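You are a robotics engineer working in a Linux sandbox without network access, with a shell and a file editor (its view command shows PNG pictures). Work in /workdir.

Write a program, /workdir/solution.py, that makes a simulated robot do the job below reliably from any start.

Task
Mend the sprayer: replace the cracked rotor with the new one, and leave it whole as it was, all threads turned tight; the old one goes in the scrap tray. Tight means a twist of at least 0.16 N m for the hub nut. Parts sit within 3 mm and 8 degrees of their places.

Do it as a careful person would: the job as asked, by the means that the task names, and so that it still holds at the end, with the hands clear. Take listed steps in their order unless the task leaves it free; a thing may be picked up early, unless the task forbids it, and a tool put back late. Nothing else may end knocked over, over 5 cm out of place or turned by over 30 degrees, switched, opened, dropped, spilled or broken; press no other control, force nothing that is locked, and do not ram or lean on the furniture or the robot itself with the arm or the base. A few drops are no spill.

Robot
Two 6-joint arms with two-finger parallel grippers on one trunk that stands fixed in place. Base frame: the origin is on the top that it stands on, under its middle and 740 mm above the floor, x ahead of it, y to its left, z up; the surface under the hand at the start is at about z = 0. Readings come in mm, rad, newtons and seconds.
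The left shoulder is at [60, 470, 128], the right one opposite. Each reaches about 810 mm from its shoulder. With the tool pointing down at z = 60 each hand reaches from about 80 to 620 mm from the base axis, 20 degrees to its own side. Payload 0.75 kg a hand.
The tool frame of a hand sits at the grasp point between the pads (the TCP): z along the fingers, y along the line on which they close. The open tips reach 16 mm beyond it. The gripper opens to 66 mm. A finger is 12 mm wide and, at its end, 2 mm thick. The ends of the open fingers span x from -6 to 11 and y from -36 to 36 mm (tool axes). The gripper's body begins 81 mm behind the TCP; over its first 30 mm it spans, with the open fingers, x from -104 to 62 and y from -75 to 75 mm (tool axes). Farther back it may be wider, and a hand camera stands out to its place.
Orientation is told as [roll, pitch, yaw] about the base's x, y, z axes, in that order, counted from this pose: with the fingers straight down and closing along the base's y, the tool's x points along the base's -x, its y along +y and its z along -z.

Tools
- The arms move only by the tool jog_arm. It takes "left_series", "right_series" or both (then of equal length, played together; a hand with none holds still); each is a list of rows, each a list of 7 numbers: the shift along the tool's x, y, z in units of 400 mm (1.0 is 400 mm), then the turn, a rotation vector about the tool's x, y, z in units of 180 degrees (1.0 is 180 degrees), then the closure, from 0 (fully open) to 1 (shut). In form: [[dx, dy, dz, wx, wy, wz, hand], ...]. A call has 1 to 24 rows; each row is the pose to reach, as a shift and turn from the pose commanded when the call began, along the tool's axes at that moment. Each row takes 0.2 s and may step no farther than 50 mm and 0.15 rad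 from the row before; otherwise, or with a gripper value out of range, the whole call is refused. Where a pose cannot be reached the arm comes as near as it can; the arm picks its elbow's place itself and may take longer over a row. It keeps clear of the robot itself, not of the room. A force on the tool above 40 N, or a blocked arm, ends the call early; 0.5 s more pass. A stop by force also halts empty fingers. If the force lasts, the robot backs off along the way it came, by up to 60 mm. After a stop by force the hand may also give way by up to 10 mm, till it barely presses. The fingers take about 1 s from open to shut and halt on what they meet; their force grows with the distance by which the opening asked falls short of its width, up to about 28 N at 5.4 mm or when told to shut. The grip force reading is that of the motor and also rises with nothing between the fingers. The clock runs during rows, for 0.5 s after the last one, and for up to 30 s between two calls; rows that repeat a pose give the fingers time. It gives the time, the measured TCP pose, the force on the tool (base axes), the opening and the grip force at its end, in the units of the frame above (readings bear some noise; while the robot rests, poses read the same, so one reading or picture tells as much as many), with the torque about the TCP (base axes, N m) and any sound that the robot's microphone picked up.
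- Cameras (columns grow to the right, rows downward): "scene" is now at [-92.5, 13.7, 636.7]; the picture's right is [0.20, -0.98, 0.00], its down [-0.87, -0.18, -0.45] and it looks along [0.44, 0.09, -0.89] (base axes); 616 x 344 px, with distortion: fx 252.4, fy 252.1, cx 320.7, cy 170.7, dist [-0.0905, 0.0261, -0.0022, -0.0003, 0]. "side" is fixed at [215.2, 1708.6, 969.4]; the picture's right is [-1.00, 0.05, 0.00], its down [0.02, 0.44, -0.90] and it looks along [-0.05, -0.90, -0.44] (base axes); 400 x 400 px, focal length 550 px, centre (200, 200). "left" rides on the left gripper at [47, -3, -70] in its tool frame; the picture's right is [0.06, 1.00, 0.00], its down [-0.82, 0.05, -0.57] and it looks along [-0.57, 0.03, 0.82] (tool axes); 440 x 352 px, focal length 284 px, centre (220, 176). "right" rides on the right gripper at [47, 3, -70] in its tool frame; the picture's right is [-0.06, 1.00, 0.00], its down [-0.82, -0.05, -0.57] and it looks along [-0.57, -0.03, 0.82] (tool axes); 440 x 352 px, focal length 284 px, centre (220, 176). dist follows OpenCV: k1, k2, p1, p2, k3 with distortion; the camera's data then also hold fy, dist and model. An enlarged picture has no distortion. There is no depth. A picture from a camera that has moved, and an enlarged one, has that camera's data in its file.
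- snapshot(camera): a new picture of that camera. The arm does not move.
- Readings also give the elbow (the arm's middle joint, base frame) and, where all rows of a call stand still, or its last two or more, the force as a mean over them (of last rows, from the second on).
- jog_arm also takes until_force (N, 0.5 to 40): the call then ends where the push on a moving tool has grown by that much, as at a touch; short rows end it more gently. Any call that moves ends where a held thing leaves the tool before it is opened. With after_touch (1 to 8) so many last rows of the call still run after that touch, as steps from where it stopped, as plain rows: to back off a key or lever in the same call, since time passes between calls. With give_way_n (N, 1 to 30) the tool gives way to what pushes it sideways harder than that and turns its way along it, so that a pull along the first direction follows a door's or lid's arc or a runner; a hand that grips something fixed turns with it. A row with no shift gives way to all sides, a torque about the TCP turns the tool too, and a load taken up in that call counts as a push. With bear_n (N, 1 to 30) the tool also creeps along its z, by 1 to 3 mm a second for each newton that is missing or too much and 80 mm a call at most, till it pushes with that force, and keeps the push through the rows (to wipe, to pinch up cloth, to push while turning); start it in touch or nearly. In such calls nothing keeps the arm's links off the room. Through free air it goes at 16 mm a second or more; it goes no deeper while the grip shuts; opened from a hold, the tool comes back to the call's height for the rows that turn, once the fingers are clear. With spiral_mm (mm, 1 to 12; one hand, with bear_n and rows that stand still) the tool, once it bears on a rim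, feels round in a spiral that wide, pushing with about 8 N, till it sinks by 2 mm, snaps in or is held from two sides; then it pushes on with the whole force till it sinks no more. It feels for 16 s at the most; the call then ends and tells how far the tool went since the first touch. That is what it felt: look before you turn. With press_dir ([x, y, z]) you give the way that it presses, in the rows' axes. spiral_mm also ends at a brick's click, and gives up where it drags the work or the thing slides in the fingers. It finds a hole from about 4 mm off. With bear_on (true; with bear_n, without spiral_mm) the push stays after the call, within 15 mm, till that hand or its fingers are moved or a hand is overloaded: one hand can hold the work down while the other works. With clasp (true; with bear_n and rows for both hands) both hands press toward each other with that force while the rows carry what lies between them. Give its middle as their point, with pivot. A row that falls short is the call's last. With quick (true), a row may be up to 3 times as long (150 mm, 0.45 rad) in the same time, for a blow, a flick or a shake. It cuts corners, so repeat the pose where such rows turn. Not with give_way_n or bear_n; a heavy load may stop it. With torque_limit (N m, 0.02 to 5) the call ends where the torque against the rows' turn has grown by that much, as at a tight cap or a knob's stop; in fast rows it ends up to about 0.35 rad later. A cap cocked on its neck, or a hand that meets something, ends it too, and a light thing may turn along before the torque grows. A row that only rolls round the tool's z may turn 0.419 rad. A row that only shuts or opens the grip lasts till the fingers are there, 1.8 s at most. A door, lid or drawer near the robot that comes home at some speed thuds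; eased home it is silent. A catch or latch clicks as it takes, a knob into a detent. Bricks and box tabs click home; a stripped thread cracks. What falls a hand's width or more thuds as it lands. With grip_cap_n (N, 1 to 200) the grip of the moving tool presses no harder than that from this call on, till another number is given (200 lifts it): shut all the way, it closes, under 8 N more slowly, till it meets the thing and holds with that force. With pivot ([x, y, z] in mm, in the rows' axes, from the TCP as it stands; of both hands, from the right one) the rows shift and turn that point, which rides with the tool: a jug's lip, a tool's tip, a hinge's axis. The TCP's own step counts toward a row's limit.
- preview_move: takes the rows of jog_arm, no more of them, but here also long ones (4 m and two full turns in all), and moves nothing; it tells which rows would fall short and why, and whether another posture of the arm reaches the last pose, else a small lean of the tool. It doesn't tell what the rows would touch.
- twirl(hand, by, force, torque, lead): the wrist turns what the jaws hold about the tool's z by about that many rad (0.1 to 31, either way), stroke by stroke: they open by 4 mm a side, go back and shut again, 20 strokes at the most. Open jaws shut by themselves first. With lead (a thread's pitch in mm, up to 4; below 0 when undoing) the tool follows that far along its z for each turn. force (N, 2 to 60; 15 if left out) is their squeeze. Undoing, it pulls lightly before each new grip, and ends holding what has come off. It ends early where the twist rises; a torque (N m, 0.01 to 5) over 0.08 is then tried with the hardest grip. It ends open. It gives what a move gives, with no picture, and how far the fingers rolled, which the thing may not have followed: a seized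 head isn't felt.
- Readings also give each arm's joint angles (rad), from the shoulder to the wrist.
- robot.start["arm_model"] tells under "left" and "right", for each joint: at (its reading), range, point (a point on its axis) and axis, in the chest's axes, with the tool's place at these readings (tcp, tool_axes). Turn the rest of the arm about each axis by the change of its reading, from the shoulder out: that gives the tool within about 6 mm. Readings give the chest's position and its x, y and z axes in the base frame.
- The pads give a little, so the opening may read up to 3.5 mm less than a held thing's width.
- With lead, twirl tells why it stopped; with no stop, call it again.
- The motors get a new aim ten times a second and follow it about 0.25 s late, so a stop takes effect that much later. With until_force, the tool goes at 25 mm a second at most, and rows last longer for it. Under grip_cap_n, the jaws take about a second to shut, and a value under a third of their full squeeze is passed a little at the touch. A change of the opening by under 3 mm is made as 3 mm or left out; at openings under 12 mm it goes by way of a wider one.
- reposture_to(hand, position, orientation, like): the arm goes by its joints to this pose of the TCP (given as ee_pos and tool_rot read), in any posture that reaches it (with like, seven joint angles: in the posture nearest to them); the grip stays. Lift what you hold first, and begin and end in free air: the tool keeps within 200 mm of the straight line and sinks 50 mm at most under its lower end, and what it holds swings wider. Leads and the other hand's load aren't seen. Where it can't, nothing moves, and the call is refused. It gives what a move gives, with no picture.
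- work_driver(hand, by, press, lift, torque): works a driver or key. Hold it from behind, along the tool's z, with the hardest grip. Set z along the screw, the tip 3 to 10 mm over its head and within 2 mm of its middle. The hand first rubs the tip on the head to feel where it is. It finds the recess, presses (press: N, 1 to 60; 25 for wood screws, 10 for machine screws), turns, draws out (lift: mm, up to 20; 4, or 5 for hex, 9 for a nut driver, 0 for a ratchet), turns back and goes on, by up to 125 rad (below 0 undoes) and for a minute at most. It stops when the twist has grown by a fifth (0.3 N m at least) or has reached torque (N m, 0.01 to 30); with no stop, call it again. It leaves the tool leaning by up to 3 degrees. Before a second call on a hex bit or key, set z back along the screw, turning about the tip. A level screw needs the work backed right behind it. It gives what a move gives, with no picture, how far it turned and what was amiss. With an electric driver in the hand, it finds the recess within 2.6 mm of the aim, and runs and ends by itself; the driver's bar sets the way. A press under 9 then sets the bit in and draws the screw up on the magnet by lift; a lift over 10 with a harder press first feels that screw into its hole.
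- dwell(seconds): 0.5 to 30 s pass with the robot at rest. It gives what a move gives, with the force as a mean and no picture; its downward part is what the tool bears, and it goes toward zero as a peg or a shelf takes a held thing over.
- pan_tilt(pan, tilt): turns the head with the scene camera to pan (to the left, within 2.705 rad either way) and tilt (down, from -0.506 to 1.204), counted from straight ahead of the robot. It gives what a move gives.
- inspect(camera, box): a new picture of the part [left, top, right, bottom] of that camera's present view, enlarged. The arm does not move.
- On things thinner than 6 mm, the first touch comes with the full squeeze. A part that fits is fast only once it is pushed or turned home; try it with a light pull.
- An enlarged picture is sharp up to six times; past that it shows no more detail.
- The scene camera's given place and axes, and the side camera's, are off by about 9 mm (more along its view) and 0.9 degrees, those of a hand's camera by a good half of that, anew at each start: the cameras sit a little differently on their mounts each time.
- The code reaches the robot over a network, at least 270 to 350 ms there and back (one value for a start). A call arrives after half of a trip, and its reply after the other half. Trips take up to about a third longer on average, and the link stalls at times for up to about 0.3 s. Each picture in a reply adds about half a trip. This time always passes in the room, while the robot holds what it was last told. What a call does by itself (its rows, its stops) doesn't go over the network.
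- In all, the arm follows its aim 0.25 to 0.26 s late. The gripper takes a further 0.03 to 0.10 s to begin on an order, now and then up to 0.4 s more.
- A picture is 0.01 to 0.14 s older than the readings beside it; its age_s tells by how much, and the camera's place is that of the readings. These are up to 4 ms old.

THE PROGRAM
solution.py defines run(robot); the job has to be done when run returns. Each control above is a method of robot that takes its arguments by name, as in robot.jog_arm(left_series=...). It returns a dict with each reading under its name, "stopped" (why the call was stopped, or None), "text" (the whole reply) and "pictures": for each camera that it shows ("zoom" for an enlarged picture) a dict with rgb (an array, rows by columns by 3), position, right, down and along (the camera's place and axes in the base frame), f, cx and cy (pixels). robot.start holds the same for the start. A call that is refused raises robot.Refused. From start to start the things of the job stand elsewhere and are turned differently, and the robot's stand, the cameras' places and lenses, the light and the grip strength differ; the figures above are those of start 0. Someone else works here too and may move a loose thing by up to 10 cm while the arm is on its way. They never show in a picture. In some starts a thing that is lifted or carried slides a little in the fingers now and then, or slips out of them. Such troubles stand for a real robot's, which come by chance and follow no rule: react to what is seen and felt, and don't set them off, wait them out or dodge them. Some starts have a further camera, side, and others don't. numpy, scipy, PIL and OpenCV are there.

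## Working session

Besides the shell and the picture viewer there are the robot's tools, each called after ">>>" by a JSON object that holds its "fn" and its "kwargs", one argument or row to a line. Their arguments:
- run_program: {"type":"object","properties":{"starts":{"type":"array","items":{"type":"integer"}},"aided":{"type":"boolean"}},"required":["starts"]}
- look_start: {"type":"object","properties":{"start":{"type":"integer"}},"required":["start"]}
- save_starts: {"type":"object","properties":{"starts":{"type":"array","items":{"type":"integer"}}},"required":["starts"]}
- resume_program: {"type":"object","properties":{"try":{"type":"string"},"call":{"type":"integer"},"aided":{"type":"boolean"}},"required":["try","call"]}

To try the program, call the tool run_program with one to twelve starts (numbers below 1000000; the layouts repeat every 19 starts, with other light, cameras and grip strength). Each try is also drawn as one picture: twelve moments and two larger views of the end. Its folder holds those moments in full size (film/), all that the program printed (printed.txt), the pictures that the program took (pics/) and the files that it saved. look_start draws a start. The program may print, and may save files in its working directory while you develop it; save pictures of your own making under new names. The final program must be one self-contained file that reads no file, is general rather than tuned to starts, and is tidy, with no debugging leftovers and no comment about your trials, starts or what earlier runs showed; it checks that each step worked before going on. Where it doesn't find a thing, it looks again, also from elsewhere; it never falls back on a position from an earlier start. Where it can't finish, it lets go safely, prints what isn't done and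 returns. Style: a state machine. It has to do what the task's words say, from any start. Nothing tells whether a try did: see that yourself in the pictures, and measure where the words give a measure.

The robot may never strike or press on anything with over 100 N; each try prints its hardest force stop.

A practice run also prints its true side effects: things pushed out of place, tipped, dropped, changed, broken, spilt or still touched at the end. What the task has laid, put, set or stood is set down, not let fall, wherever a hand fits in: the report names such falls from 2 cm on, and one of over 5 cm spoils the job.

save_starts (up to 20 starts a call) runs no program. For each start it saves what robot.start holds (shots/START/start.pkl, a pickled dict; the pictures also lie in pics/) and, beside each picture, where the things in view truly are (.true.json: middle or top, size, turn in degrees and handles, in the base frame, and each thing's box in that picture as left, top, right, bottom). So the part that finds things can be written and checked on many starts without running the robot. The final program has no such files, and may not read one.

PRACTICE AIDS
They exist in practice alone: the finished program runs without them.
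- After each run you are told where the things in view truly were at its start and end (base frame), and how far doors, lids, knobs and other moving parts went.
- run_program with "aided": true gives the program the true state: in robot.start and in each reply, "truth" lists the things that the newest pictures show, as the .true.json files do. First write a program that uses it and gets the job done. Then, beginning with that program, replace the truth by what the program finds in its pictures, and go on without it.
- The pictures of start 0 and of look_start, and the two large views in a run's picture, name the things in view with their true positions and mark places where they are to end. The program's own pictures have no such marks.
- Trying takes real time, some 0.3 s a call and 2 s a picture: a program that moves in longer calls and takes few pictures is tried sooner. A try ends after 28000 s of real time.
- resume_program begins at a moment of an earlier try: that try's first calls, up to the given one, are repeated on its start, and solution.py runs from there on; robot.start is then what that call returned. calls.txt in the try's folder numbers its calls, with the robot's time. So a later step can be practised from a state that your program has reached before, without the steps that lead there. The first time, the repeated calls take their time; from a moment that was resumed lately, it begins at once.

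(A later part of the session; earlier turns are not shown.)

```bash
cd /workdir; head -c 29000 src/p4.py
```

```text
# ---------------------------------------------------------------- the job

# How far a guess may be off, along and about the part's axes.
ON_TABLE = (12, 12, 4, 0.01, 0.01, 0.4)
ON_SPINDLE = (2, 2, 4, 0.01, 0.01, 0.4)
IN_HAND = (3, 1.5, 4, 0.025, 0.06, 0.3)
FALLEN = (20, 15, 20, 0.15, 0.3, 0.3)

# Wrist strokes on the nut, and the twist readings (N m) that count as tight, friction included, and that end the turning.
STROKE, ROLL_END = 5.2, 2.6
TIGHT, AT_STOP = 0.27, 0.42

# High stands for a hand: x, distance to its own side and tilt.
HIGH = 325.0
REST_STAND = (220, 340, 0.3)
TABLE_STANDS = [(260, 230, 0.25), (120, 270, 0.3), REST_STAND, (350, 360, 0.3)]
SPRAYER_STANDS = [(260, 130, -0.1), (360, 180, -0.15), (170, 170, -0.1)]

GOALS = {OLD: 'put the cracked rotor in the tray', NEW: 'fit the new rotor', RING: 'refit the thrust ring',
         NUT: 'refit and tighten the hub nut'}
RETRIES, MOST_STATES = 5, 80


def convincing(sighting):
    return sighting.edged > 0.55 and sighting.fill > 0.6 and sighting.spill < 0.5


class Job:
    """The state machine: each state does one step, checks it and returns the next state."""

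    def __init__(self, robot):
        self.left, self.right = Arm(robot, 'left'), Arm(robot, 'right')
        self.mishaps = (Trouble, robot.Refused, ValueError, np.linalg.LinAlgError)
        self.room, self.disc, self.rotor_heading = Room(), None, None
        self.places, self.unseen, self.fallen, self.done = {}, set(), set(), set()
        self.failed_grips, self.nut_started = [], False

    def run(self):
        state, troubles = self.survey, Counter()
        for _ in range(MOST_STATES):
            try:
                state = state()
            except self.mishaps as trouble:
                print('%s: %s' % (state.__name__, trouble))
                troubles[state] += 1
                if troubles[state] > RETRIES:
                    break
                state = self.recover
            if state is None:
                print('The sprayer is mended.')
                return
        self.give_up()

    # ---- states

    def survey(self):
        for arm in (self.right, self.left):
            self.learn_camera(arm)
        self.learn_arm(self.right)
        self.withdraw(self.right)
        self.learn_arm(self.left)
        for view in self.room.views:
            part = NEW if view.arm is self.left else TRAY
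            if part not in self.places:
                self.spot(view, part, view.ground([view.size / 2], 0)[0], 400)
        for part in (OLD, RING, NUT):
            self.places[part] = self.disc.at_height(part.seat)
        if not any(self.spot(view, OLD, self.places[OLD].p, 6) for view in self.room.views[:-4:-1]):
            raise Trouble('the cracked rotor is not seen on the sprayer')
        self.rotor_heading = self.places[OLD].heading
        self.room.sprayer = upright(self.disc.p, self.rotor_heading)
        self.room.update()
        return self.unscrew_nut

    def unscrew_nut(self):
        arm = self.left
        for _ in range(14):
            height = self.grip_nut(arm, -ROLL_END)
            low = arm.pose.p[2]
            arm.roll(-STROKE, rest=4, bear_n=3, press_dir=[0, 0, -1])
            if height > THREAD_START - 3 and arm.pose.p[2] < low + 10:
                self.pull(arm)
            if arm.pose.p[2] > low + 5:
                self.lift(arm)
                return self.park_nut
            self.leave_nut(arm)
        raise Trouble('the nut does not come off')

    def park_nut(self):
        self.room.set_sprayer_top(STUD_TOP)
        self.park(self.left, NUT)
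        return self.decide

    def park_ring(self):
        self.park(self.left, RING)
        return self.scrap_old_rotor

    def scrap_old_rotor(self):
        arm = self.right
        self.withdraw(self.left)
        self.find(arm, TRAY)
        self.take(arm, OLD)
        for _ in range(4):
            tray = self.places[TRAY]
            self.room.travel(arm, self.best_goal(arm, self.tray_floor(), 70).shifted(UP * 70))
            if not self.spot(self.look_at_load(arm), TRAY, tray.p, 130):
                self.find(arm, TRAY)
            if span(self.places[TRAY].p - tray.p) < 12 and self.turn_between(TRAY, tray) < 0.06:
                break
        else:
            raise Trouble('the tray is not seen twice in the same place')
        arm.toward(self.best_goal(arm, self.tray_floor(), 0, arm.pose.heading).shifted(UP * 70))
        self.set_down(arm, self.tray_floor())
        self.find(arm, TRAY)
        ends = (self.places[TRAY].inv() @ self.places[OLD]).apply(spine(OLD))
        if (abs(ends) > (150, 52, 18)).any():
            raise Trouble('the cracked rotor does not lie in the tray')
        self.done.add(OLD)
        return self.fit_new_rotor

    def fit_new_rotor(self):
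        self.withdraw(self.right)
        if not self.left.part:
            self.find(self.left, NEW)
        self.take(self.left, NEW)
        if span(self.left.hold.inv().p) > 35:
            return self.park_new_rotor
        self.fit_on_spindle(self.left)
        return self.decide

    def park_new_rotor(self):
        """A rotor taken by a blade is laid where its hub can be gripped."""
        self.park(self.left, NEW)
        return self.fit_new_rotor

    def straighten_rotor(self):
        arm = self.left
        self.grasp(arm, NEW)
        arm.shift((0, 0, 0), UP * wrap(self.rotor_heading - arm.load.heading, np.pi))
        self.leave_on_spindle(arm)
        return self.decide

    def fit_ring(self):
        self.take(self.left, RING)
        self.fit_on_spindle(self.left)
        return self.start_nut

    def start_nut(self):
        arm = self.left
        self.nut_started = False
        self.take(arm, NUT)
        if self.held_in_line(arm):
            self.insert(arm, self.disc.at_height(THREAD_START), STUD_TOP, self.heading_for_roll(arm, ROLL_END))
        if not self.held_in_line(arm):
            return self.park_nut
        arm.roll(STROKE, step=0.25, rest=2, bear_n=4)
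        low = arm.pose.p[2]
        self.pull(arm)
        if arm.pose.p[2] > low + 5:
            raise Trouble('the thread did not catch')
        self.leave_nut(arm)
        self.nut_started = True
        return self.tighten_nut

    def tighten_nut(self):
        arm = self.left
        for _ in range(12):
            near_seat = self.grip_nut(arm, ROLL_END) < NUT.seat + 2.5
            arm.roll(STROKE, step=0.22 if near_seat else 0.4, bear_n=2, torque_limit=0.15)
            twist = self.snug(arm) if arm.stopped else 0.0
            self.leave_nut(arm)
            if twist > TIGHT:
                self.confirm(arm, NUT, 6)
                if not self.seated(NUT):
                    break
                print('The hub nut is on its seat, tightened to a reading of %.2f N m.' % twist)
                self.done.add(NUT)
                return self.check
        self.nut_started = False
        raise Trouble('the nut does not get tight on its seat')

    def check(self):
        arm = self.left
        arm.grip(0.0)
        self.room.travel(arm, self.lookout_over(arm, self.disc.at_height(180), self.rotor_heading))
        self.confirm(arm, NEW, 6)
        if self.rotor_askew():
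            return self.straighten_rotor
        self.withdraw(arm)
        return None

    def recover(self):
        """Free the hands, and find what has slipped out or was not seen in its place."""
        for arm in (self.left, self.right):
            if arm.lost_hold:
                self.places[arm.part] = upright(arm.load.at_height(0).p, arm.load.heading)
                self.unseen.add(arm.part)
                if is_long(arm.part):
                    self.fallen.add(arm.part)
                arm.release()
            elif arm.part and self.on_spindle(arm.load.p) and arm.load.p[2] < STUD_TOP:
                self.touch_down(arm, arm.pose.shifted(UP * (arm.part.seat - arm.load.p[2])))
                self.places[arm.part] = upright(arm.load.p, arm.load.heading)
                arm.release()
            if arm.pose.p[2] < 165:
                arm.shift(UP * (170 - arm.pose.p[2]), until_force=25)
        for part in list(self.unseen):
            arm, other = (self.right, self.left) if part is OLD else (self.left, self.right)
            self.withdraw(other)
            self.find(arm, part)
        return self.decide

    def decide(self):
        """Go to the first step that is still open."""
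        if self.rotor_heading is None:
            return self.survey
        if self.mounted(NUT) and not self.nut_started:
            return self.unscrew_nut
        if OLD not in self.done:
            if not self.parked(NUT):
                return self.park_nut
            return self.scrap_old_rotor if self.parked(RING) else self.park_ring
        if NEW not in self.done:
            return self.fit_new_rotor
        if RING not in self.done:
            return self.straighten_rotor if self.rotor_askew() and not self.left.part else self.fit_ring
        if not self.mounted(NUT):
            return self.start_nut
        return self.check if NUT in self.done else self.tighten_nut

    def give_up(self):
        """Set down what the hands hold, move them clear and say what is left."""
        for arm in (self.left, self.right):
            for step in (self.put_away, self.put_down_here, self.withdraw):
                try:
                    step(arm)
                except self.mishaps as trouble:
                    print('%s: %s' % (step.__name__, trouble))
        left = [goal for part, goal in GOALS.items() if part not in self.done]
        print('Not done: %s.' % ', '.join(left or ['the final check']))

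    def put_away(self, arm):
        if arm.part and not arm.lost_hold:
            self.park(arm, arm.part)

    def put_down_here(self, arm):
        if arm.part and not arm.lost_hold:
            self.touch_down(arm, arm.pose.shifted(-UP * arm.load.p[2]))
        arm.release()

    # ---- where things stand

    def on_spindle(self, point):
        return span(point - self.disc.p) < 8 and point[2] > DISC_Z

    def mounted(self, part):
        return part in self.places and self.on_spindle(self.places[part].p)

    def parked(self, part):
        return part in self.places and self.places[part].p[2] < 10

    def seated(self, part):
        pose = self.places[part]
        return span(pose.p - self.disc.p) < 2.5 and abs(pose.p[2] - part.seat) < 2.5

    def turn_between(self, part, pose):
        """How far a long part is turned from a pose."""
        return abs(wrap(self.places[part].heading - pose.heading, np.pi)) if is_long(part) else 0.0

    def rotor_askew(self):
        return self.turn_between(NEW, self.room.sprayer) > 0.06

    def tray_floor(self):
        return self.places[TRAY].shifted(UP * TRAY_FLOOR)

    # ---- getting to know the cameras, the arms and the room

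    def lookouts(self, arm, stands):
        """High poses from which a hand sees its side of the table."""
        choices = [[downward((x, arm.outward * y, HIGH), arm.inward, tilt - less) for less in (0, 0.1, 0.2, 0.3)]
                   for x, y, tilt in stands]
        return [next(filter(arm.at_ease, poses), poses[-1]) for poses in choices]

    def withdraw(self, arm):
        rest, = self.lookouts(arm, [REST_STAND])
        if np.linalg.norm(rest.p - arm.pose.p) > 30:
            self.room.travel(arm, rest)

    def learn_camera(self, arm):
        """Colour balance and mount of a hand camera, from pictures of the table."""
        views = []
        arm.grip(0.0)
        for pose in self.lookouts(arm, TABLE_STANDS):
            self.room.travel(arm, pose)
            views.append(arm.look())
        arm.balance, arm.fingers, arm.open_view = colour_balance(views), find_fingers(views), views[0]
        arm.calibrate()
        self.room.views += views

    def learn_arm(self, arm):
        """Find the sprayer and calibrate the arm on its disc from several sides."""
        for pose in self.lookouts(arm, SPRAYER_STANDS + TABLE_STANDS):
            self.room.travel(arm, pose)
            view = arm.look()
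            self.room.views.append(view)
            if any(self.meet_disc(arm, arm.zoom(view, spot, 100), Pose(spot), 3) for spot in ring_spots(view)):
                break
        else:
            raise Trouble('the sprayer is not found')
        stands = [(arm.outward * 90, 215, 0), (0, 180, arm.outward), (0, 180, 0)]
        for aside, z, turn in stands[::1 if arm is self.left else 2]:
            place = self.disc.shifted((0, aside, z - DISC_Z))
            self.room.travel(arm, self.lookout_over(arm, place, arm.inward + turn))
            view = arm.look()
            self.room.views.append(view)
            self.meet_disc(arm, view, self.disc, 1)
        if len(arm.disc_fits) < 2:
            raise Trouble('the filter disc is not seen well enough')

    def meet_disc(self, arm, view, guess, doubt):
        """Fit the disc in this picture, calibrate the arm anew and lay the work frame by it."""
        camera = fit_disc(view, guess, doubt)
        if camera is None:
            return False
        if not arm.disc_fits:
            seen = view.camera @ camera.inv() @ guess
            arm.first_disc = upright(seen.at_height(DISC_Z).p, seen.heading)
        arm.disc_fits.append((view, camera.inv() @ guess))
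        arm.calibrate()
        self.disc = self.room.sprayer = arm.disc().at_height(DISC_Z)
        for each in (self.left, self.right):
            if each.disc_fits:
                each.anchor(self.disc @ each.disc().inv())
        self.room.rebuild()
        return True

    # ---- looking

    def look(self, arm):
        """A new picture; near the sprayer its disc corrects the hand's pose."""
        view = arm.look()
        if span(arm.pose.p - self.disc.p) < 100 and arm.pose.p[2] < 230:
            camera = fit_disc(view, self.disc, 0) or fit_disc(view, self.disc, 1)
            if camera and np.linalg.norm(camera.p - view.camera.p) < 25:
                arm.anchor(camera @ view.camera.inv() @ arm.nudge)
                view.camera = camera
        return view

    def lookout_over(self, arm, place, heading):
        """The most upright reachable tool pose at a place, with this heading or the opposite one."""
        for tilt, turn in itertools.product(np.arange(0, -0.7, -0.1), (0, np.pi)):
            pose = downward(place.p, heading + turn, tilt)
            if arm.at_ease(pose):
                return pose
        raise Trouble('the %s arm cannot get over there' % arm.side)

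    def spot(self, view, part, around, reach):
        """Look for a part near a point in this picture and note its place."""
        arm, known, mounted, fallen = view.arm, self.places.get(part), self.on_spindle(around), part in self.fallen
        covers = [(arm.part, arm.load)] if arm.part else []
        if mounted:
            covers += [(other, pose) for other, pose in self.places.items()
                       if other is not part and self.on_spindle(pose.p) and pose.p[2] > around[2] + 5]
            covers += [] if part is NUT else [(SPINDLE, self.disc.at_height(0))]
        if part is TRAY and self.parked(OLD):
            covers.append((OLD, self.places[OLD]))
        guesses = [known] if known and np.linalg.norm(known.p - around) < reach else []
        for guess in guesses + footprints(view, part, around, reach, covers):
            sighting = fit_part(view, part, guess, FALLEN if fallen else ON_SPINDLE if mounted else ON_TABLE, covers)
            # Paper is white too, so the new rotor on the table has to show more of its outline.
            outlined = mounted or part is not NEW or sighting.edged > 0.7
            if convincing(sighting) and outlined and (sighting.play < 2.2 or guess is known and arm.part):
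                point = view.ground(view.project(sighting.pose.p), 0)[0] if part is TRAY else sighting.pose.p
                self.places[part] = sighting.pose if fallen else upright(point, sighting.pose.heading)
                self.unseen.discard(part)
                return True
        return False

    def confirm(self, arm, part, reach):
        """See that a part is near the place noted for it."""
        if not any(self.spot(self.look(arm), part, self.places[part].p, reach) for _ in range(2)):
            self.unseen.add(part)
            raise Trouble('the %s is not seen where it should be' % part.name)

    def find(self, arm, part):
        """Look for a part on the table and on the sprayer: over its last place, and then from elsewhere."""
        known, stands = self.places.get(part), self.lookouts(arm, TABLE_STANDS + SPRAYER_STANDS)
        if known:
            stands = [downward(known.at_height(z).p, arm.inward + turn, tilt) for z, turn, tilt in
                      ((240, 0, 0.4), (240, 1.2, 0.4), (200, 0, 0), (200, -1.2, 0), (180, 0, -0.3))] + stands
        levels = [] if part is TRAY else [DISC_Z, part.seat, THREAD_START]
        for stand in filter(arm.at_ease, stands):
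            if self.room.intrusion(stand.apply(arm.points())) > 8:
                continue
            self.room.travel(arm, stand)
            view = self.look(arm)
            self.room.learn(view)
            areas = [(view.ground([view.size / 2], 0)[0], 350)] + [(self.disc.at_height(z).p, 110) for z in levels]
            if any(self.spot(view, part, *area) for area in areas):
                return
        raise Trouble('the %s is not found' % part.name)

    def look_at_load(self, arm):
        """See how the part sits in the fingers now."""
        view = self.look(arm)
        part, pose = arm.part, arm.load
        pierced = part is not NUT and self.on_spindle(pose.p) and pose.p[2] + part.levels[-1] < STUD_TOP
        covers = [(SPINDLE, self.disc.at_height(0))] if pierced else []
        sightings = [fit_part(view, part, pose, IN_HAND, covers)]
        if sightings[0].edged < 0.7 or not convincing(sightings[0]):
            sightings += [fit_part(view, part, guess, IN_HAND, covers)
                          for guess in slid_poses(view, part, pose, arm.pose, covers)]
        best = max(filter(convincing, sightings), key=lambda sighting: sighting.edged, default=None)
        if best:
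            arm.hold = arm.pose.inv() @ best.pose
        return view

    # ---- picking up

    def hover_height(self, pose):
        """How far above its grip on a part the hand is clear of what stands there."""
        over_sprayer = span(pose.p - self.disc.p) < 60
        return max(self.room.sprayer_top + 16 - pose.p[2], 30) if over_sprayer else 65

    def choose_grip(self, arm, part):
        """The grip within reach that has most room, is most upright and central, and has not failed before."""
        pose = self.places[part]
        headings = pose.heading + np.array([0, np.pi]) if is_long(part) else arm.inward + np.arange(8) * TURN / 8
        offsets = (0, -50, 50, -75, 75, -100, 100) if is_long(part) and not self.mounted(part) else (0,)

        def cost(grip):
            tool = grip.tool(pose)
            failures = sum(30 + 40 * (np.linalg.norm(rotvec(tool.R @ other.R.T)) < 0.25)
                           for other in self.failed_grips if span(tool.p - other.p) < 20)
            return (self.room.crowding(arm, tool, grip.opening) + 60 * abs(grip.tilt) + 40 * (np.pi - tool.lean)
                    + 2 * abs(wrap(grip.heading - arm.inward)) + 70 * bool(grip.along) + abs(grip.along) / 2 + failures)

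        grips = [Grip(part, *way) for way in itertools.product(headings, np.arange(-0.6, 0.61, 0.1), offsets)]
        for grip in sorted(grips, key=cost):
            if all(arm.at_ease(grip.tool(pose).shifted(UP * rise)) for rise in (0, self.hover_height(pose))):
                return grip
        raise Trouble('the %s is out of reach' % part.name)

    def approach(self, arm, grip):
        """Bring the open fingers around a part, looking again on the way down; false if that has to start anew."""
        part = grip.part
        mounted, hover = self.mounted(part), self.hover_height(self.places[part])
        for rise in (hover, min(hover - 1, 25), 0):
            before = self.places[part]
            goal = grip.tool(before).shifted(before.R[:, 2] * rise)
            if rise == hover:
                self.room.travel(arm, goal)
            else:
                arm.toward(goal.shifted(UP * 2), step=6, until_force=12)
                arm.settle(goal, *((2, 4) if rise else (1, 1.5)))
            blocked = rise < hover and np.linalg.norm(goal.p - arm.pose.p) > 10
            found = self.spot(self.look(arm), part, before.p, 6 if mounted else 130)
            moved = span(self.places[part].p - before.p) > (25 if rise == hover else 6)
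            if blocked or not found or moved or self.turn_between(part, before) > 0.15:
                self.failed_grips += [grip.tool(before)] if blocked or not found else []
                arm.shift(before.R[:, 2] * (hover - rise))
                if not found:
                    self.find(arm, part)
                return False
        goal = grip.tool(self.places[part])
        arm.settle(goal, 1.5, 1.5)
        if np.linalg.norm(goal.p - arm.pose.p) > 4:
            self.failed_grips.append(goal)
            arm.shift(self.places[part].R[:, 2] * hover)
            return False
        return True

    def close_on(self, arm, grip):
        part = grip.part
        hold = arm.pose.inv() @ self.places[part]
        if not is_long(part):
            spare = self.places[part].heading - arm.pose.heading
            hold = hold @ upright((0, 0, 0), (wrap(spare, part.period) if part.period else 0) - spare)
        arm.grip(1.0)
        width = arm.opening
        if abs(width - grip.width) > 2.8:
            self.failed_grips.append(arm.pose)
            arm.release(1 - grip.opening / FULL_OPENING)
            raise Trouble('the fingers shut to %.0f mm, which is not the %s' % (width, part.name))
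        arm.part, arm.hold, arm.held_width = part, Pose(hold.p * (1, 0, 1), hold.R), width
        self.fallen.discard(part)
        del self.places[part]

    def grasp(self, arm, part):
        if part not in self.places:
            self.find(arm, part)
        for _ in range(5):
            grip = self.choose_grip(arm, part)
            arm.release(1 - grip.opening / FULL_OPENING)
            if self.approach(arm, grip):
                return self.close_on(arm, grip)
        raise Trouble('the fingers do not get around the %s' % part.name)

    def lift(self, arm):
        """Raise the held part straight up till it is clear."""
        start, over_sprayer = arm.pose, span(arm.load.p - self.disc.p) < 110
        clear = STUD_TOP + 10 if over_sprayer else max(arm.load_height + 10, 45)
        for _ in range(12):
            if arm.load_height > clear:
                self.look_at_load(arm)
                if arm.load_height > clear - 2:
                    break
            arm.toward(start.at_height(arm.pose.p[2] + min(clear + 5 - arm.load_height, 20)), step=5)
            arm.check_hold()
        else:
            raise Trouble('the %s is stuck' % arm.part.name)
        if over_sprayer and arm.load_height < clear + 20:
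            # A stretched arm dips as its joints turn back, so it leaves on a rising slope.
            back = (arm.shoulder - arm.pose.p) * (1, 1, 0)
            arm.shift(UP * 30 + 18 * back / span(back), step=6)
            arm.check_hold()

    def take(self, arm, part):
        """Pick a part up, unless the hand holds it already."""
        if arm.part is not part:
            self.grasp(arm, part)
        self.lift(arm)

    # ---- putting down

    def best_goal(self, arm, place, rise, heading=None):
        """The tool pose that puts the held part at this place, with room to rise, at a heading or as suits the arm."""
        headings = arm.inward + np.arange(8) * TURN / 8 if heading is None else np.array([heading])
        turns = headings - arm.hold.inv().heading
        if is_long(arm.part):
            turns += wrap(place.heading - turns, np.pi)
        goals = [upright(place.p, turn) @ arm.hold.inv() for turn in turns]
        goals = [goal for goal in goals if all(arm.posture(goal.shifted(UP * z)) is not None for z in (0, rise))]
        if not goals:
            raise Trouble('the place for the %s is out of reach' % arm.part.name)
        return min(goals, key=lambda goal: self.room.crowding(arm, goal) + 3 * abs(wrap(goal.heading - arm.pose.heading)))

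    def touch_down(self, arm, goal):
        """Lower the tool till the held part rests on something."""
        idle = 0
        while arm.pose.p[2] > goal.p[2] + 5 and idle < 3:
            before = arm.pose.p[2]
            arm.toward(goal.at_height(max(before - 7, goal.p[2] + 2)), step=2, until_force=10)
            arm.check_hold()
            idle = idle + 1 if before - arm.pose.p[2] < 1 else 0
        arm.press(-2 * UP, 8)
        arm.check_hold()

    def set_down(self, arm, place):
        """Stand the held part on a level place below the hand, let go and see where it is."""
        part = arm.part
        arm.toward(self.best_goal(arm, place, 0, arm.pose.heading).shifted(UP * 40), until_force=15)
        self.look_at_load(arm)
        goal = self.best_goal(arm, place, 0, arm.pose.heading)
        arm.toward(goal.shifted(UP * 10), step=5, until_force=12)
        self.touch_down(arm, goal)
        if arm.load.p[2] > place.p[2] + 9:
            self.room.occupy(place.p, 40)
            raise Trouble('something is in the way under the %s' % part.name)
        self.places[part] = upright(arm.load.at_height(place.p[2]).p, arm.load.heading)
        arm.release()
        arm.shift(UP * 65)
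        if not self.spot(self.look(arm), part, self.places[part].p, 40):
            self.find(arm, part)

    def parking_place(self, arm):
        """A bare spot of table near the sprayer with room for the held part and the hand."""
        room, part, choices = self.room, arm.part, []
        space = room.open_space()
        for other, pose in self.places.items():
            for point in pose.apply(spine(other)) if pose.p[2] < 20 else ():
                space = np.minimum(space, room.distance(point) - other.half[1] - 15)
        remoteness = room.distance(self.disc.p) + 5 * np.maximum(abs(room.distance(arm.shoulder) - 340) - 120, 0)
        for heading in arm.inward + np.arange(-2, 2) * TURN / 8 * is_long(part):
            under = room.spots[:, :, None] + upright((0, 0, 0), heading).apply(spine(part))[:, :2]
            free = space[room.cells(under)].min(-1)
            cost = remoteness + 8 * np.maximum(60 - free, 0)
            for index in np.argsort(cost, axis=None)[:400:4]:
                place = upright((*room.spots.reshape(-1, 2)[index], 0), heading)
                tool = Grip(part, heading).tool(place)
                if free.flat[index] > part.half[1] + 5 and arm.at_ease(tool):
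                    choices.append((cost.flat[index] + 10 * room.crowding(arm, tool), place))
            if not is_long(part):
                break
        if not choices:
            raise Trouble('there is no free spot on the table')
        return min(choices, key=lambda choice: choice[0])[1]

    def park(self, arm, part):
        self.take(arm, part)
        place = self.parking_place(arm)
        self.room.travel(arm, self.best_goal(arm, place, 70).shifted(UP * 70))
        self.set_down(arm, place)

    def insert(self, arm, seat, gate, heading=None):
        """Lower the held part over the spindle or the stud, whose top is at gate, down to its seat."""
        def goal_at(z):
            return self.best_goal(arm, seat, 0, heading).shifted(UP * (z - seat.p[2]))

        arrival = STUD_TOP + 26 - seat.p[2]
        first = self.best_goal(arm, seat, arrival, heading)
        heading = first.heading
        self.room.travel(arm, first.shifted(UP * arrival))
        for _ in range(3):
            for z, across in ((STUD_TOP + 9, 1.5), (gate + 4, 0.7), (gate + 3, 0.7)):
                self.look_at_load(arm)
                arm.settle(goal_at(z), across, 2.5)
            self.touch_down(arm, goal_at(seat.p[2]))
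            self.look_at_load(arm)
            gap = arm.load.p - seat.p
            if gap[2] < 1.8 and (span(gap) < 1.5 or arm.part is not NUT):
                return
            arm.toward(goal_at(STUD_TOP + 14), step=5)
        raise Trouble('the %s does not go on' % arm.part.name)

    def leave_on_spindle(self, arm):
        """Let go of the held part, rise and see that it sits on its seat."""
        part = arm.part
        self.places[part] = upright(self.disc.at_height(part.seat).p, arm.load.heading)
        arm.release()
        arm.shift(UP * (self.room.sprayer_top + 35 - arm.pose.p[2]))
        self.confirm(arm, part, 6)
        if not self.seated(part):
            raise Trouble('the %s is not on its seat' % part.name)

    def fit_on_spindle(self, arm):
        part = arm.part
        self.insert(arm, self.room.sprayer.at_height(part.seat), SHOULDER_Z)
        self.leave_on_spi
```

```bash
cd /workdir; tail -c +28900 src/p4.py; cat src/drop.py; cat build.sh; cat dev/dropbuild.sh; cat dev/show.py; cat src/dbg.py; ls runs
```

```text
       self.insert(arm, self.room.sprayer.at_height(part.seat), SHOULDER_Z)
        self.leave_on_spindle(arm)
        self.done.add(part)

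    # ---- turning the nut

    def heading_for_roll(self, arm, roll):
        """The heading over the sprayer at which the last joint reads roll."""
        return np.arctan2(*(self.disc.p - arm.shoulder)[1::-1]) - arm.sense * (roll + arm.errors[5])

    def held_in_line(self, arm):
        """Whether the held nut's axis is that of the wrist."""
        return span(arm.hold.p) < 4.5 and arm.hold.lean > np.pi - 0.08

    def grip_nut(self, arm, roll):
        """See how high the nut stands and grip it, with the wrist wound to roll."""
        if span(arm.pose.p - self.disc.p) > 8 or arm.pose.lean < np.pi - 0.1:
            self.room.travel(arm, downward(self.disc.at_height(175).p, arm.inward))
        if arm.pose.p[2] > 160:
            self.look(arm)
            arm.toward(downward(self.disc.at_height(145).p, arm.pose.heading), step=6, until_force=12)
        self.confirm(arm, NUT, 6)
        arm.roll(arm.joints[-1] - roll)
        place = self.disc.at_height(self.places[NUT].p[2])
        grip = Grip(NUT, arm.pose.heading)
        goal = grip.tool(place)
        if arm.pose.p[2] > goal.p[2] + 12:
            arm.toward(goal.shifted(UP * 6), step=6, until_force=12)
        arm.settle(goal, 1.2, 2.0)
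        self.close_on(arm, grip)
        return place.p[2]

    def leave_nut(self, arm):
        arm.check_hold()
        self.places[NUT] = upright(self.disc.at_height(arm.load.p[2]).p, arm.load.heading)
        self.room.set_sprayer_top(arm.load.p[2] + NUT.levels[-1])
        arm.release(0.15)

    def pull(self, arm):
        """Pull lightly at what the hand holds."""
        arm.press(3 * UP, 10)
        arm.check_hold()

    def snug(self, arm):
        """Turn on in small steps till the nut is at its stop; gives the twist read."""
        twist = 0.0
        for step in range(14):
            if arm.joints[-1] < arm.chain.low[-1] + 0.15:
                return 0.0
            arm.roll(0.05, rest=3)
            twist = max(twist, arm.moment[2])
            if twist > AT_STOP or (step == 4 and twist < 0.13):
                break
        return twist


def run(robot):
    Job(robot).run()


# ================= forced drops (practice only)
RETRIES, MOST_STATES = 12, 200
DROPS = {OLD: NOLD, NEW: NNEW}
_take = Job.take
def take(self, arm, part):
    fresh = arm.part is not part
    _take(self, arm, part)
    if fresh and DROPS.get(part):
        DROPS[part] -= 1
        rng = np.random.default_rng(int(abs(self.disc.p[0]) * 1e4) % 100000 + DROPS[part] * 7 + (part is NEW) * 1000)
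        for _ in range(50):
            bearing = -arm.inward + rng.uniform(-0.9, 0.9)
            place = self.disc.at_height(150).shifted(rng.uniform(10, 190) * np.array([np.cos(bearing), np.sin(bearing), 0]))
            if part is OLD and rng.random() < 0.2:
                place = self.places[TRAY].at_height(150).shifted(rng.uniform(40, 120) * np.array([-np.cos(bearing), -np.sin(bearing), 0]))
            place = upright(place.p, self.rotor_heading + rng.uniform(-1.0, 1.0))
            try:
                goal = self.best_goal(arm, place, 0)
            except Trouble:
                continue
            if self.room.intrusion(goal.apply(arm.points())) < 8: break
        self.room.travel(arm, goal)
        note('FORCED DROP', part.name, fmt(arm.load), 'from spindle', (arm.load.p - self.disc.p)[:2])
        arm.grip(0.0); arm.grip(1.0)
        arm.check_hold()
Job.take = take
#!/bin/bash
cd /workdir; cat src/p1.py src/p2.py src/p3.py src/p4.py > solution.py
[ "$1" = final ] || cat src/dbg.py >> solution.py
python3 -m py_compile solution.py
#!/bin/bash
cd /workdir; ./build.sh; sed "s/NOLD/$1/; s/NNEW/$2/" src/drop.py >> solution.py; python3 -m py_compile solution.py
"""show.py RUN ids... [-m colour] : views with fitted silhouettes"""
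import sys,pickle,glob
exec(''.join(open('/workdir/src/p%d.py'%i).read() for i in (1,2,3,4)))
sys.path.insert(0,'/workdir/dev'); from mos import mosaic
np.set_printoptions(suppress=True,linewidth=200,precision=2)
PARTS={p.name:p for p in (NUT,RING,OLD,NEW,TRAY)}
class FakeArm:
    def mount_of(s,v): return v.mount
def load(run):
    d=sorted(glob.glob('/workdir/runs/%s*'%run.replace('/','_start')))[0]
    L=pickle.load(open(d+'/log.pkl','rb')); V=[]
    for e in L['views']:
        v=View.__new__(View); v.__dict__.update(e); v.camera=Pose(*e['cam']); v.mount=Pose(*e['mount']); v.tool=Pose(*e['tool']); v.size=np.array(v.rgb.shape[1::-1])
        v.arm=FakeArm(); v.arm.balance=e['balance']; v.arm.pose=v.tool; V.append(v)
    return L,V
def draw(v,fits,colour=None):
    im=v.rgb[:,:,::-1].copy(); yy,xx=np.mgrid[:352,:440]; px=np.c_[xx.ravel(),yy.ravel()]
    if colour: m=v.mask(colour); im[m]=im[m]//2+np.array([127,0,127],np.uint8)
    cont=lambda m,c: cv2.drawContours(im,cv2.findContours(m.astype(np.uint8),cv2.RETR_LIST,cv2.CHAIN_APPROX_NONE)[0],-1,c,1)
    cont(~v.clear(),(255,128,0))
    for part,pose in fits: cont((outside(v,px,part,pose)<0).reshape(352,440),(0,255,0))
    return im
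if __name__=='__main__':
    a=sys.argv[2:]; colour=None
    if '-m' in a: i=a.index('-m'); colour=a[i+1]; del a[i:i+2]
    L,V=load(sys.argv[1]); ids=[]
    for t in a: ids+= list(range(int(t.split('-')[0]),int(t.split('-')[1])+1)) if '-' in t else [int(t)]
    ids=[i for i in ids if i<len(V)]
    ims=[draw(V[i],[(PARTS[f[0]],Pose(f[3],f[4])) for f in {f[0]:f for f in V[i].fits}.values()],colour) for i in ids]
    n=len(ids); mosaic(ims,ids,'/workdir/v/a.png',cols=min(n,3) if n<=9 else 4,size=None if n<=6 else (330,264))


# ================= debug wrapper (practice only)
import pickle, time, traceback, sys
np.set_printoptions(suppress=True, precision=1, linewidth=220)
DBG = dict(views=[], trace=open('trace.txt', 'w'), n=0, truth=None, t=0)
def note(*a):
    print(*a, file=DBG['trace']); DBG['trace'].flush()
def caller():
    return '>'.join(f.name for f in traceback.extract_stack()[:-2] if f.name not in ('<module>', 'run', '_run', 'wrapped', '_run_code', '_run_module_as_main', 'run_path', '_run_module_code', '<genexpr>', 'send', 'shift', 'look'))
def fmt(pose):
    e = np.degrees(rotvec(rotation(-UP * pose.heading) @ pose.R @ (FLIP if pose.R[2, 2] < 0 else np.eye(3))))
    return '%s h%.0f t(%.1f %.1f)' % (pose.p, np.degrees(pose.heading), e[0], e[1])
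class Spy:
    def __init__(s, r): s.r, s.start, s.Refused = r, r.start, r.Refused
    def __getattr__(s, k):
        def f(**kw):
            out = getattr(s.r, k)(**kw); DBG['n'] += 1; DBG['last'] = out; DBG['t'] = out.get('time_s', DBG['t'])
            if out.get('truth'): DBG['truth'] = out['truth']
            return out
        return f
_send = Arm.send
def send(self, steps, **o):
    q0 = self.joints
    _send(self, steps, **o)
    DBG.setdefault('moves', []).append(dict(side=self.side, q0=q0, q1=self.joints, step=steps[-1], o=o, stopped=self.stopped, f=self.force, m=self.moment, where=caller(), n=DBG['n'], part=self.part and self.part.name))
    extra = [l for l in DBG['last']['text'].split('\n') if l and not l.startswith(('left_', 'right_', 'chest', 'head', 'time_s', 'left joints', 'right joints', 'stopped'))]
    note('#%d %.0fs %s %s n%d %s | %s f%s mz%.2f o%.1f q7 %.2f %s %s' % (DBG['n'], DBG['t'], self.side[0], caller(), len(steps), ','.join(k[:5] for k in o), fmt(self.pose), self.force, self.moment[2], self.opening, self.joints[-1], (self.stopped or '')[:70], extra or ''))
Arm.send = send
_vinit = View.__init__
def vinit(self, picture, arm):
    _vinit(self, picture, arm)
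    self.id = len(DBG['views']); self.fits = []; self.truth = DBG['truth']; self.call = DBG['n']; self.where = caller(); self.tool = arm.pose
    DBG['views'].append(self); note('#%d   view %d' % (DBG['n'], self.id))
View.__init__ = vinit
_fit_part = fit_part
def fit_part(view, part, guess, doubt, covers=()):
    s = _fit_part(view, part, guess, doubt, covers); view.fits.append((part.name, guess.p, guess.R, s.pose.p, s.pose.R, doubt, [(a.name, b.p, b.R) for a, b in covers]))
    t = [x for x in (view.truth or []) if x['name'] == part.name]
    note('      fit v%d %s %s edged %.2f fill %.2f spill %.2f play %.1f' % (view.id, part.name, fmt(s.pose), s.edged, s.fill, s.spill, s.play), ('hold %s' % (view.arm.pose.inv() @ s.pose).p) if doubt is IN_HAND else '', ('TRUE %s y%s t%s' % (t[0]['centre'], t[0]['yaw'], t[0].get('tilt'))) if t else '')
    return s
_fit_disc = fit_disc
def fit_disc(view, disc, doubt):
    c = _fit_disc(view, disc, doubt)
    note('      disc v%d' % view.id, c and ((c @ view.camera.inv()).apply(view.tool.p) - view.tool.p, np.degrees(rotvec(c.R @ view.camera.R.T))))
    return c
_cg = Job.choose_grip
def choose_grip(self, arm, part):
    g = _cg(self, arm, part)
    note('      grip %s h%.0f tilt %.1f along %d crowding %.0f' % (part.name, np.degrees(g.heading), g.tilt, g.along, self.room.crowding(arm, g.tool(self.places[part]), g.opening))); return g
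Job.choose_grip = choose_grip
_run = run
def run(robot):
    t0 = time.time()
    jobs = []
    _init = Job.__init__
    def init(self, r): _init(self, r); jobs.append(self)
    Job.__init__ = init
    try: _run(Spy(robot))
    finally:
        j = jobs[0]
        note('disc', j.disc and fmt(j.disc), 'cpu', time.process_time())
        for a in (j.left, j.right): note(a.side, np.degrees(a.errors[:6]), a.errors[6:9], np.degrees(a.errors[9:12]), a.errors[12:], a.balance.round(2).tolist())
        pickle.dump(dict(views=[dict(id=v.id, call=v.call, side=v.arm.side, where=v.where, rgb=v.rgb, K=v.K, cam=(v.camera.p, v.camera.R), tool=(v.tool.p, v.tool.R), mount=(v.arm.mount_of(v).p, v.arm.mount_of(v).R), opening=v.opening, balance=v.arm.balance, fits=v.fits, truth=v.truth) for v in DBG['views']],
                         moves=DBG.get('moves'), start={k: v for k, v in robot.start.items() if k != 'pictures'}, carved=j.room.carved, heights=j.room.heights, disc=j.disc and (j.disc.p, j.disc.R)), open('log.pkl', 'wb'))
002_start0
003_start0
004_start0
004_start8
005_start0
006_start0
007_start0
008_start0
009_start0
010_start12
010_start17
010_start2
010_start5
010_start7
010_start8
011_start0
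012_start0
013_start0
014_start0
015_start0
016_start1
016_start10
016_start12
016_start3
016_start4
016_start8
017_start19
017_start20
017_start21
017_start24
017_start25
017_start26
017_start27
017_start28
017_start30
017_start32
017_start33
017_start36
018_start36
019_start0
020_start24
020_start26
020_start27
020_start28
020_start33
020_start36
020_start44
020_start47
020_start49
020_start51
020_start53
020_start56
021_start28
022_start28
022_start39
022_start46
022_start47
022_start55
022_start58
022_start60
022_start63
022_start65
022_start66
022_start68
022_start74
023_start55
023_start65
023_start76
023_start78
023_start80
023_start81
023_start82
023_start83
023_start86
023_start88
023_start89
023_start90
024_start100
024_start76
024_start78
024_start81
024_start88
024_start90
024_start91
024_start92
024_start94
024_start95
024_start97
024_start99
025_start101
025_start102
025_start103
025_start104
025_start105
025_start106
025_start107
025_start108
025_start109
025_start110
025_start111
025_start112
026_start111
027_start101
027_start102
027_start103
027_start104
027_start105
027_start106
027_start107
027_start108
027_start109
027_start110
027_start111
027_start112
```

```bash
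cd /workdir; for d in runs/0{17,20,22,23,24,25}_*; do s=$(grep -h "slipped" $d/printed.txt | tr '\n' ';'); [ -n "$s" ] && echo "$d $s"; done; ls runs/025_start108; cat dev/drops.py
```

```text
runs/020_start53 scrap_old_rotor: the cracked rotor slipped out of the right hand;
runs/022_start47 fit_new_rotor: the new rotor slipped out of the left hand;
runs/023_start76 scrap_old_rotor: the cracked rotor slipped out of the right hand;
runs/023_start81 fit_new_rotor: the new rotor slipped out of the left hand;
runs/024_start81 scrap_old_rotor: the cracked rotor slipped out of the right hand;scrap_old_rotor: the cracked rotor slipped out of the right hand;
runs/024_start99 scrap_old_rotor: the cracked rotor slipped out of the right hand;
runs/025_start107 scrap_old_rotor: the cracked rotor slipped out of the right hand;
runs/025_start108 scrap_old_rotor: the cracked rotor slipped out of the right hand;
runs/025_start109 fit_new_rotor: the new rotor slipped out of the left hand;
calls.txt
film
film.png
log.pkl
pics
printed.txt
solution.py
trace.txt
import sys,glob,re
for r in sys.argv[1:]:
  for d in sorted(glob.glob('/workdir/runs/%s*'%r.replace('/','_start'))):
    print('==',d.split('/')[-1]); last=None; n=0; on=False; k=0; nf=0
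    for l in open(d+'/trace.txt'):
        l=re.sub(r' +',' ',l.strip()).replace('[ ','[').replace(' ]',']')
        m=re.match(r'#(\d+)',l)
        if m: n=int(m.group(1))
        if l.startswith('FORCED') or 'held thing left' in l:
            print('#%d'%n, 'DROP '+l[l.index('from'):] if l.startswith('FORCED') else 'SLIP'); on=True; k=0; nf=0
        elif l.startswith('fit v') and 'rotor' in l and 'hold' not in l: last=l; nf+=1
        elif l.startswith('grip') and on and 'rotor' in l:
            k+=1
            if k<=3: print('   #%d %s | %dfits %s'%(n,l[5:].replace('crowding','c').replace('cracked rotor','old').replace('new rotor','new'),nf,re.sub(r'fit (v\d+) \w+ rotor',r'\1',last).replace('edged ','e').replace('fill ','f').replace('spill ','s').replace('play ','p'))); nf=0
            if k==4: print('   ...')
        elif 'set_down>release' in l and on: print('   #%d set down'%n)
```

```bash
cd /workdir; for r in 020_start53 022_start47 023_start76 023_start81 024_start81 024_start99 025_start107 025_start108 025_start109; do echo "== $r"; grep -B2 "held thing left" runs/$r/trace.txt | grep '^#' | sed 's/  */ /g' | cut -c1-170; done
```

```text
== 020_start53
#154 267s r scrap_old_rotor>take>grasp>close_on>grip n2 | [289.9 49.3 95.6] h90 t(0.1 -5.9) f[2.1 4.2 0.7] mz0.01 o51.1 q7 -0.51 
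#155 269s r scrap_old_rotor>take>lift>toward n4 | [289.8 48.7 114.2] h90 t(0.1 -5.9) f[-0.8 -1.1 -3.1] mz0.00 o51.1 q7 -0.50 
#156 272s r scrap_old_rotor>take>lift>toward n5 | [291.3 49.1 148.7] h89 t(-0.5 -7.2) f[-3.4 -6.6 -1.4] mz-0.03 o0.0 q7 -0.49 stopped in row 5 (right hand): the held thin
== 022_start47
#201 view 47
#202 382s l fit_new_rotor>fit_on_spindle>insert>travel>follow n4 | [399.8 221.3 160.8] h-11 t(-0.3 -0.6) f[ 1.2 -0.3 -2.5] mz-0.02 o8.1 q7 0.44 stopped in row 4 (left han
== 023_start76
#274 470s r scrap_old_rotor>take>grasp>close_on>grip n2 | [ 176.9 -268.7 24.2] h170 t(0.2 -0.3) f[-0.8 0. 1.6] mz-0.01 o51.1 q7 -1.97 
#275 472s r scrap_old_rotor>take>lift>toward n4 | [ 175.1 -271.5 40.1] h170 t(1.2 -0.6) f[ 1.2 1. -3.8] mz0.03 o51.1 q7 -1.97 
#276 474s r scrap_old_rotor>take>lift>toward n5 | [ 177.5 -269.8 60.7] h169 t(0.2 0.1) f[ 0.9 0.8 -1.3] mz0.03 o23.4 q7 -1.96 stopped in row 5 (right hand): the held thin
== 023_start81
#249 view 62
#250 483s l fit_new_rotor>fit_on_spindle>insert>travel>follow n5 | [215.6 365.7 153.5] h65 t(-0.2 0.1) f[ 0.7 -0.4 -2.3] mz-0.03 o0.9 q7 1.69 stopped in row 4 (left hand)
== 024_start81
#165 284s r scrap_old_rotor>take>grasp>approach>settle>toward n1 | [287. 43.6 96.6] h-90 t(0.1 5.7) f[-2.9 -5.4 -0.8] mz-0.02 o66.0 q7 2.69 
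#166 286s r scrap_old_rotor>take>grasp>close_on>grip n2 | [289.5 43.9 96.4] h-90 t(0.2 5.9) f[ 0.6 -2.1 2. ] mz0.02 o51.0 q7 2.69 
#167 289s r scrap_old_rotor>take>lift>toward n4 | [289.1 44.7 116.6] h-91 t(0.1 6.1) f[1.1 4. 2.2] mz-0.01 o23.8 q7 2.70 stopped in row 4 (right hand): the held thing lef
#202 356s r scrap_old_rotor>take>lift n6 | [282.9 33.1 178. ] h-92 t(-0.4 4.7) f[2.1 3.9 2.1] mz0.03 o0.0 q7 2.73 stopped in row 6 (right hand): the held thing left the t
== 024_start99
#174 316s r scrap_old_rotor>take>lift n6 | [197.1 32.5 196.3] h90 t(-0.1 0.4) f[1.5 9.7 0.6] mz-0.04 o51.2 q7 -0.23 
#175 320s r scrap_old_rotor>travel>follow n16 | [ 154.2 -121.4 179.9] h37 t(0.4 -0.3) f[0.4 2.5 1.1] mz0.03 o0.0 q7 0.70 stopped in row 11 (right hand): the held thing le
== 025_start107
#185 329s r scrap_old_rotor>take>grasp>close_on>grip n2 | [145.2 51.6 96.9] h90 t(0.2 -0.0) f[ 0. -0.7 3.8] mz-0.01 o51.1 q7 -0.17 
#186 331s r scrap_old_rotor>take>lift>toward n5 | [144.3 50.8 110.5] h90 t(0.2 0.5) f[-1.3 -4.5 -3. ] mz-0.01 o51.1 q7 -0.17 
#187 333s r scrap_old_rotor>take>lift>toward n5 | [144. 52.2 129. ] h90 t(0.2 0.2) f[0.2 2.3 2. ] mz-0.01 o9.4 q7 -0.17 stopped in row 4 (right hand): the held thing left
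== 025_start108
#173 306s r scrap_old_rotor>take>lift n6 | [293.3 32.1 174.1] h89 t(0.7 -4.3) f[4.6 9.5 1.1] mz0.00 o51.0 q7 -0.37 
#174 309s r scrap_old_rotor>travel>follow n18 | [268.4 -46.2 175.5] h109 t(-0.1 -5.0) f[1. 1.3 0.1] mz0.04 o0.0 q7 -0.76 stopped in row 8 (right hand): the held thing lef
== 025_start109
#208 361s l fit_new_rotor>fit_on_spindle>take>lift>toward n4 | [247.1 337.7 36.2] h-77 t(-0.7 6.8) f[-1.2 0.4 -3.5] mz0.00 o51.0 q7 -0.65 
#209 363s l fit_new_rotor>fit_on_spindle>take>lift>toward n5 | [251.2 336.7 56. ] h-77 t(0.1 5.6) f[ 0.9 -0.3 -3.7] mz-0.01 o52.5 q7 -0.67 
#210 364s l fit_new_rotor>fit_on_spindle>take>lift>toward n4 | [251.3 336.3 57.9] h-77 t(0.3 5.3) f[ 0.3 -0.7 -2.5] mz0.00 o0.0 q7 -0.67 stopped in row 1 (left hand): the
```

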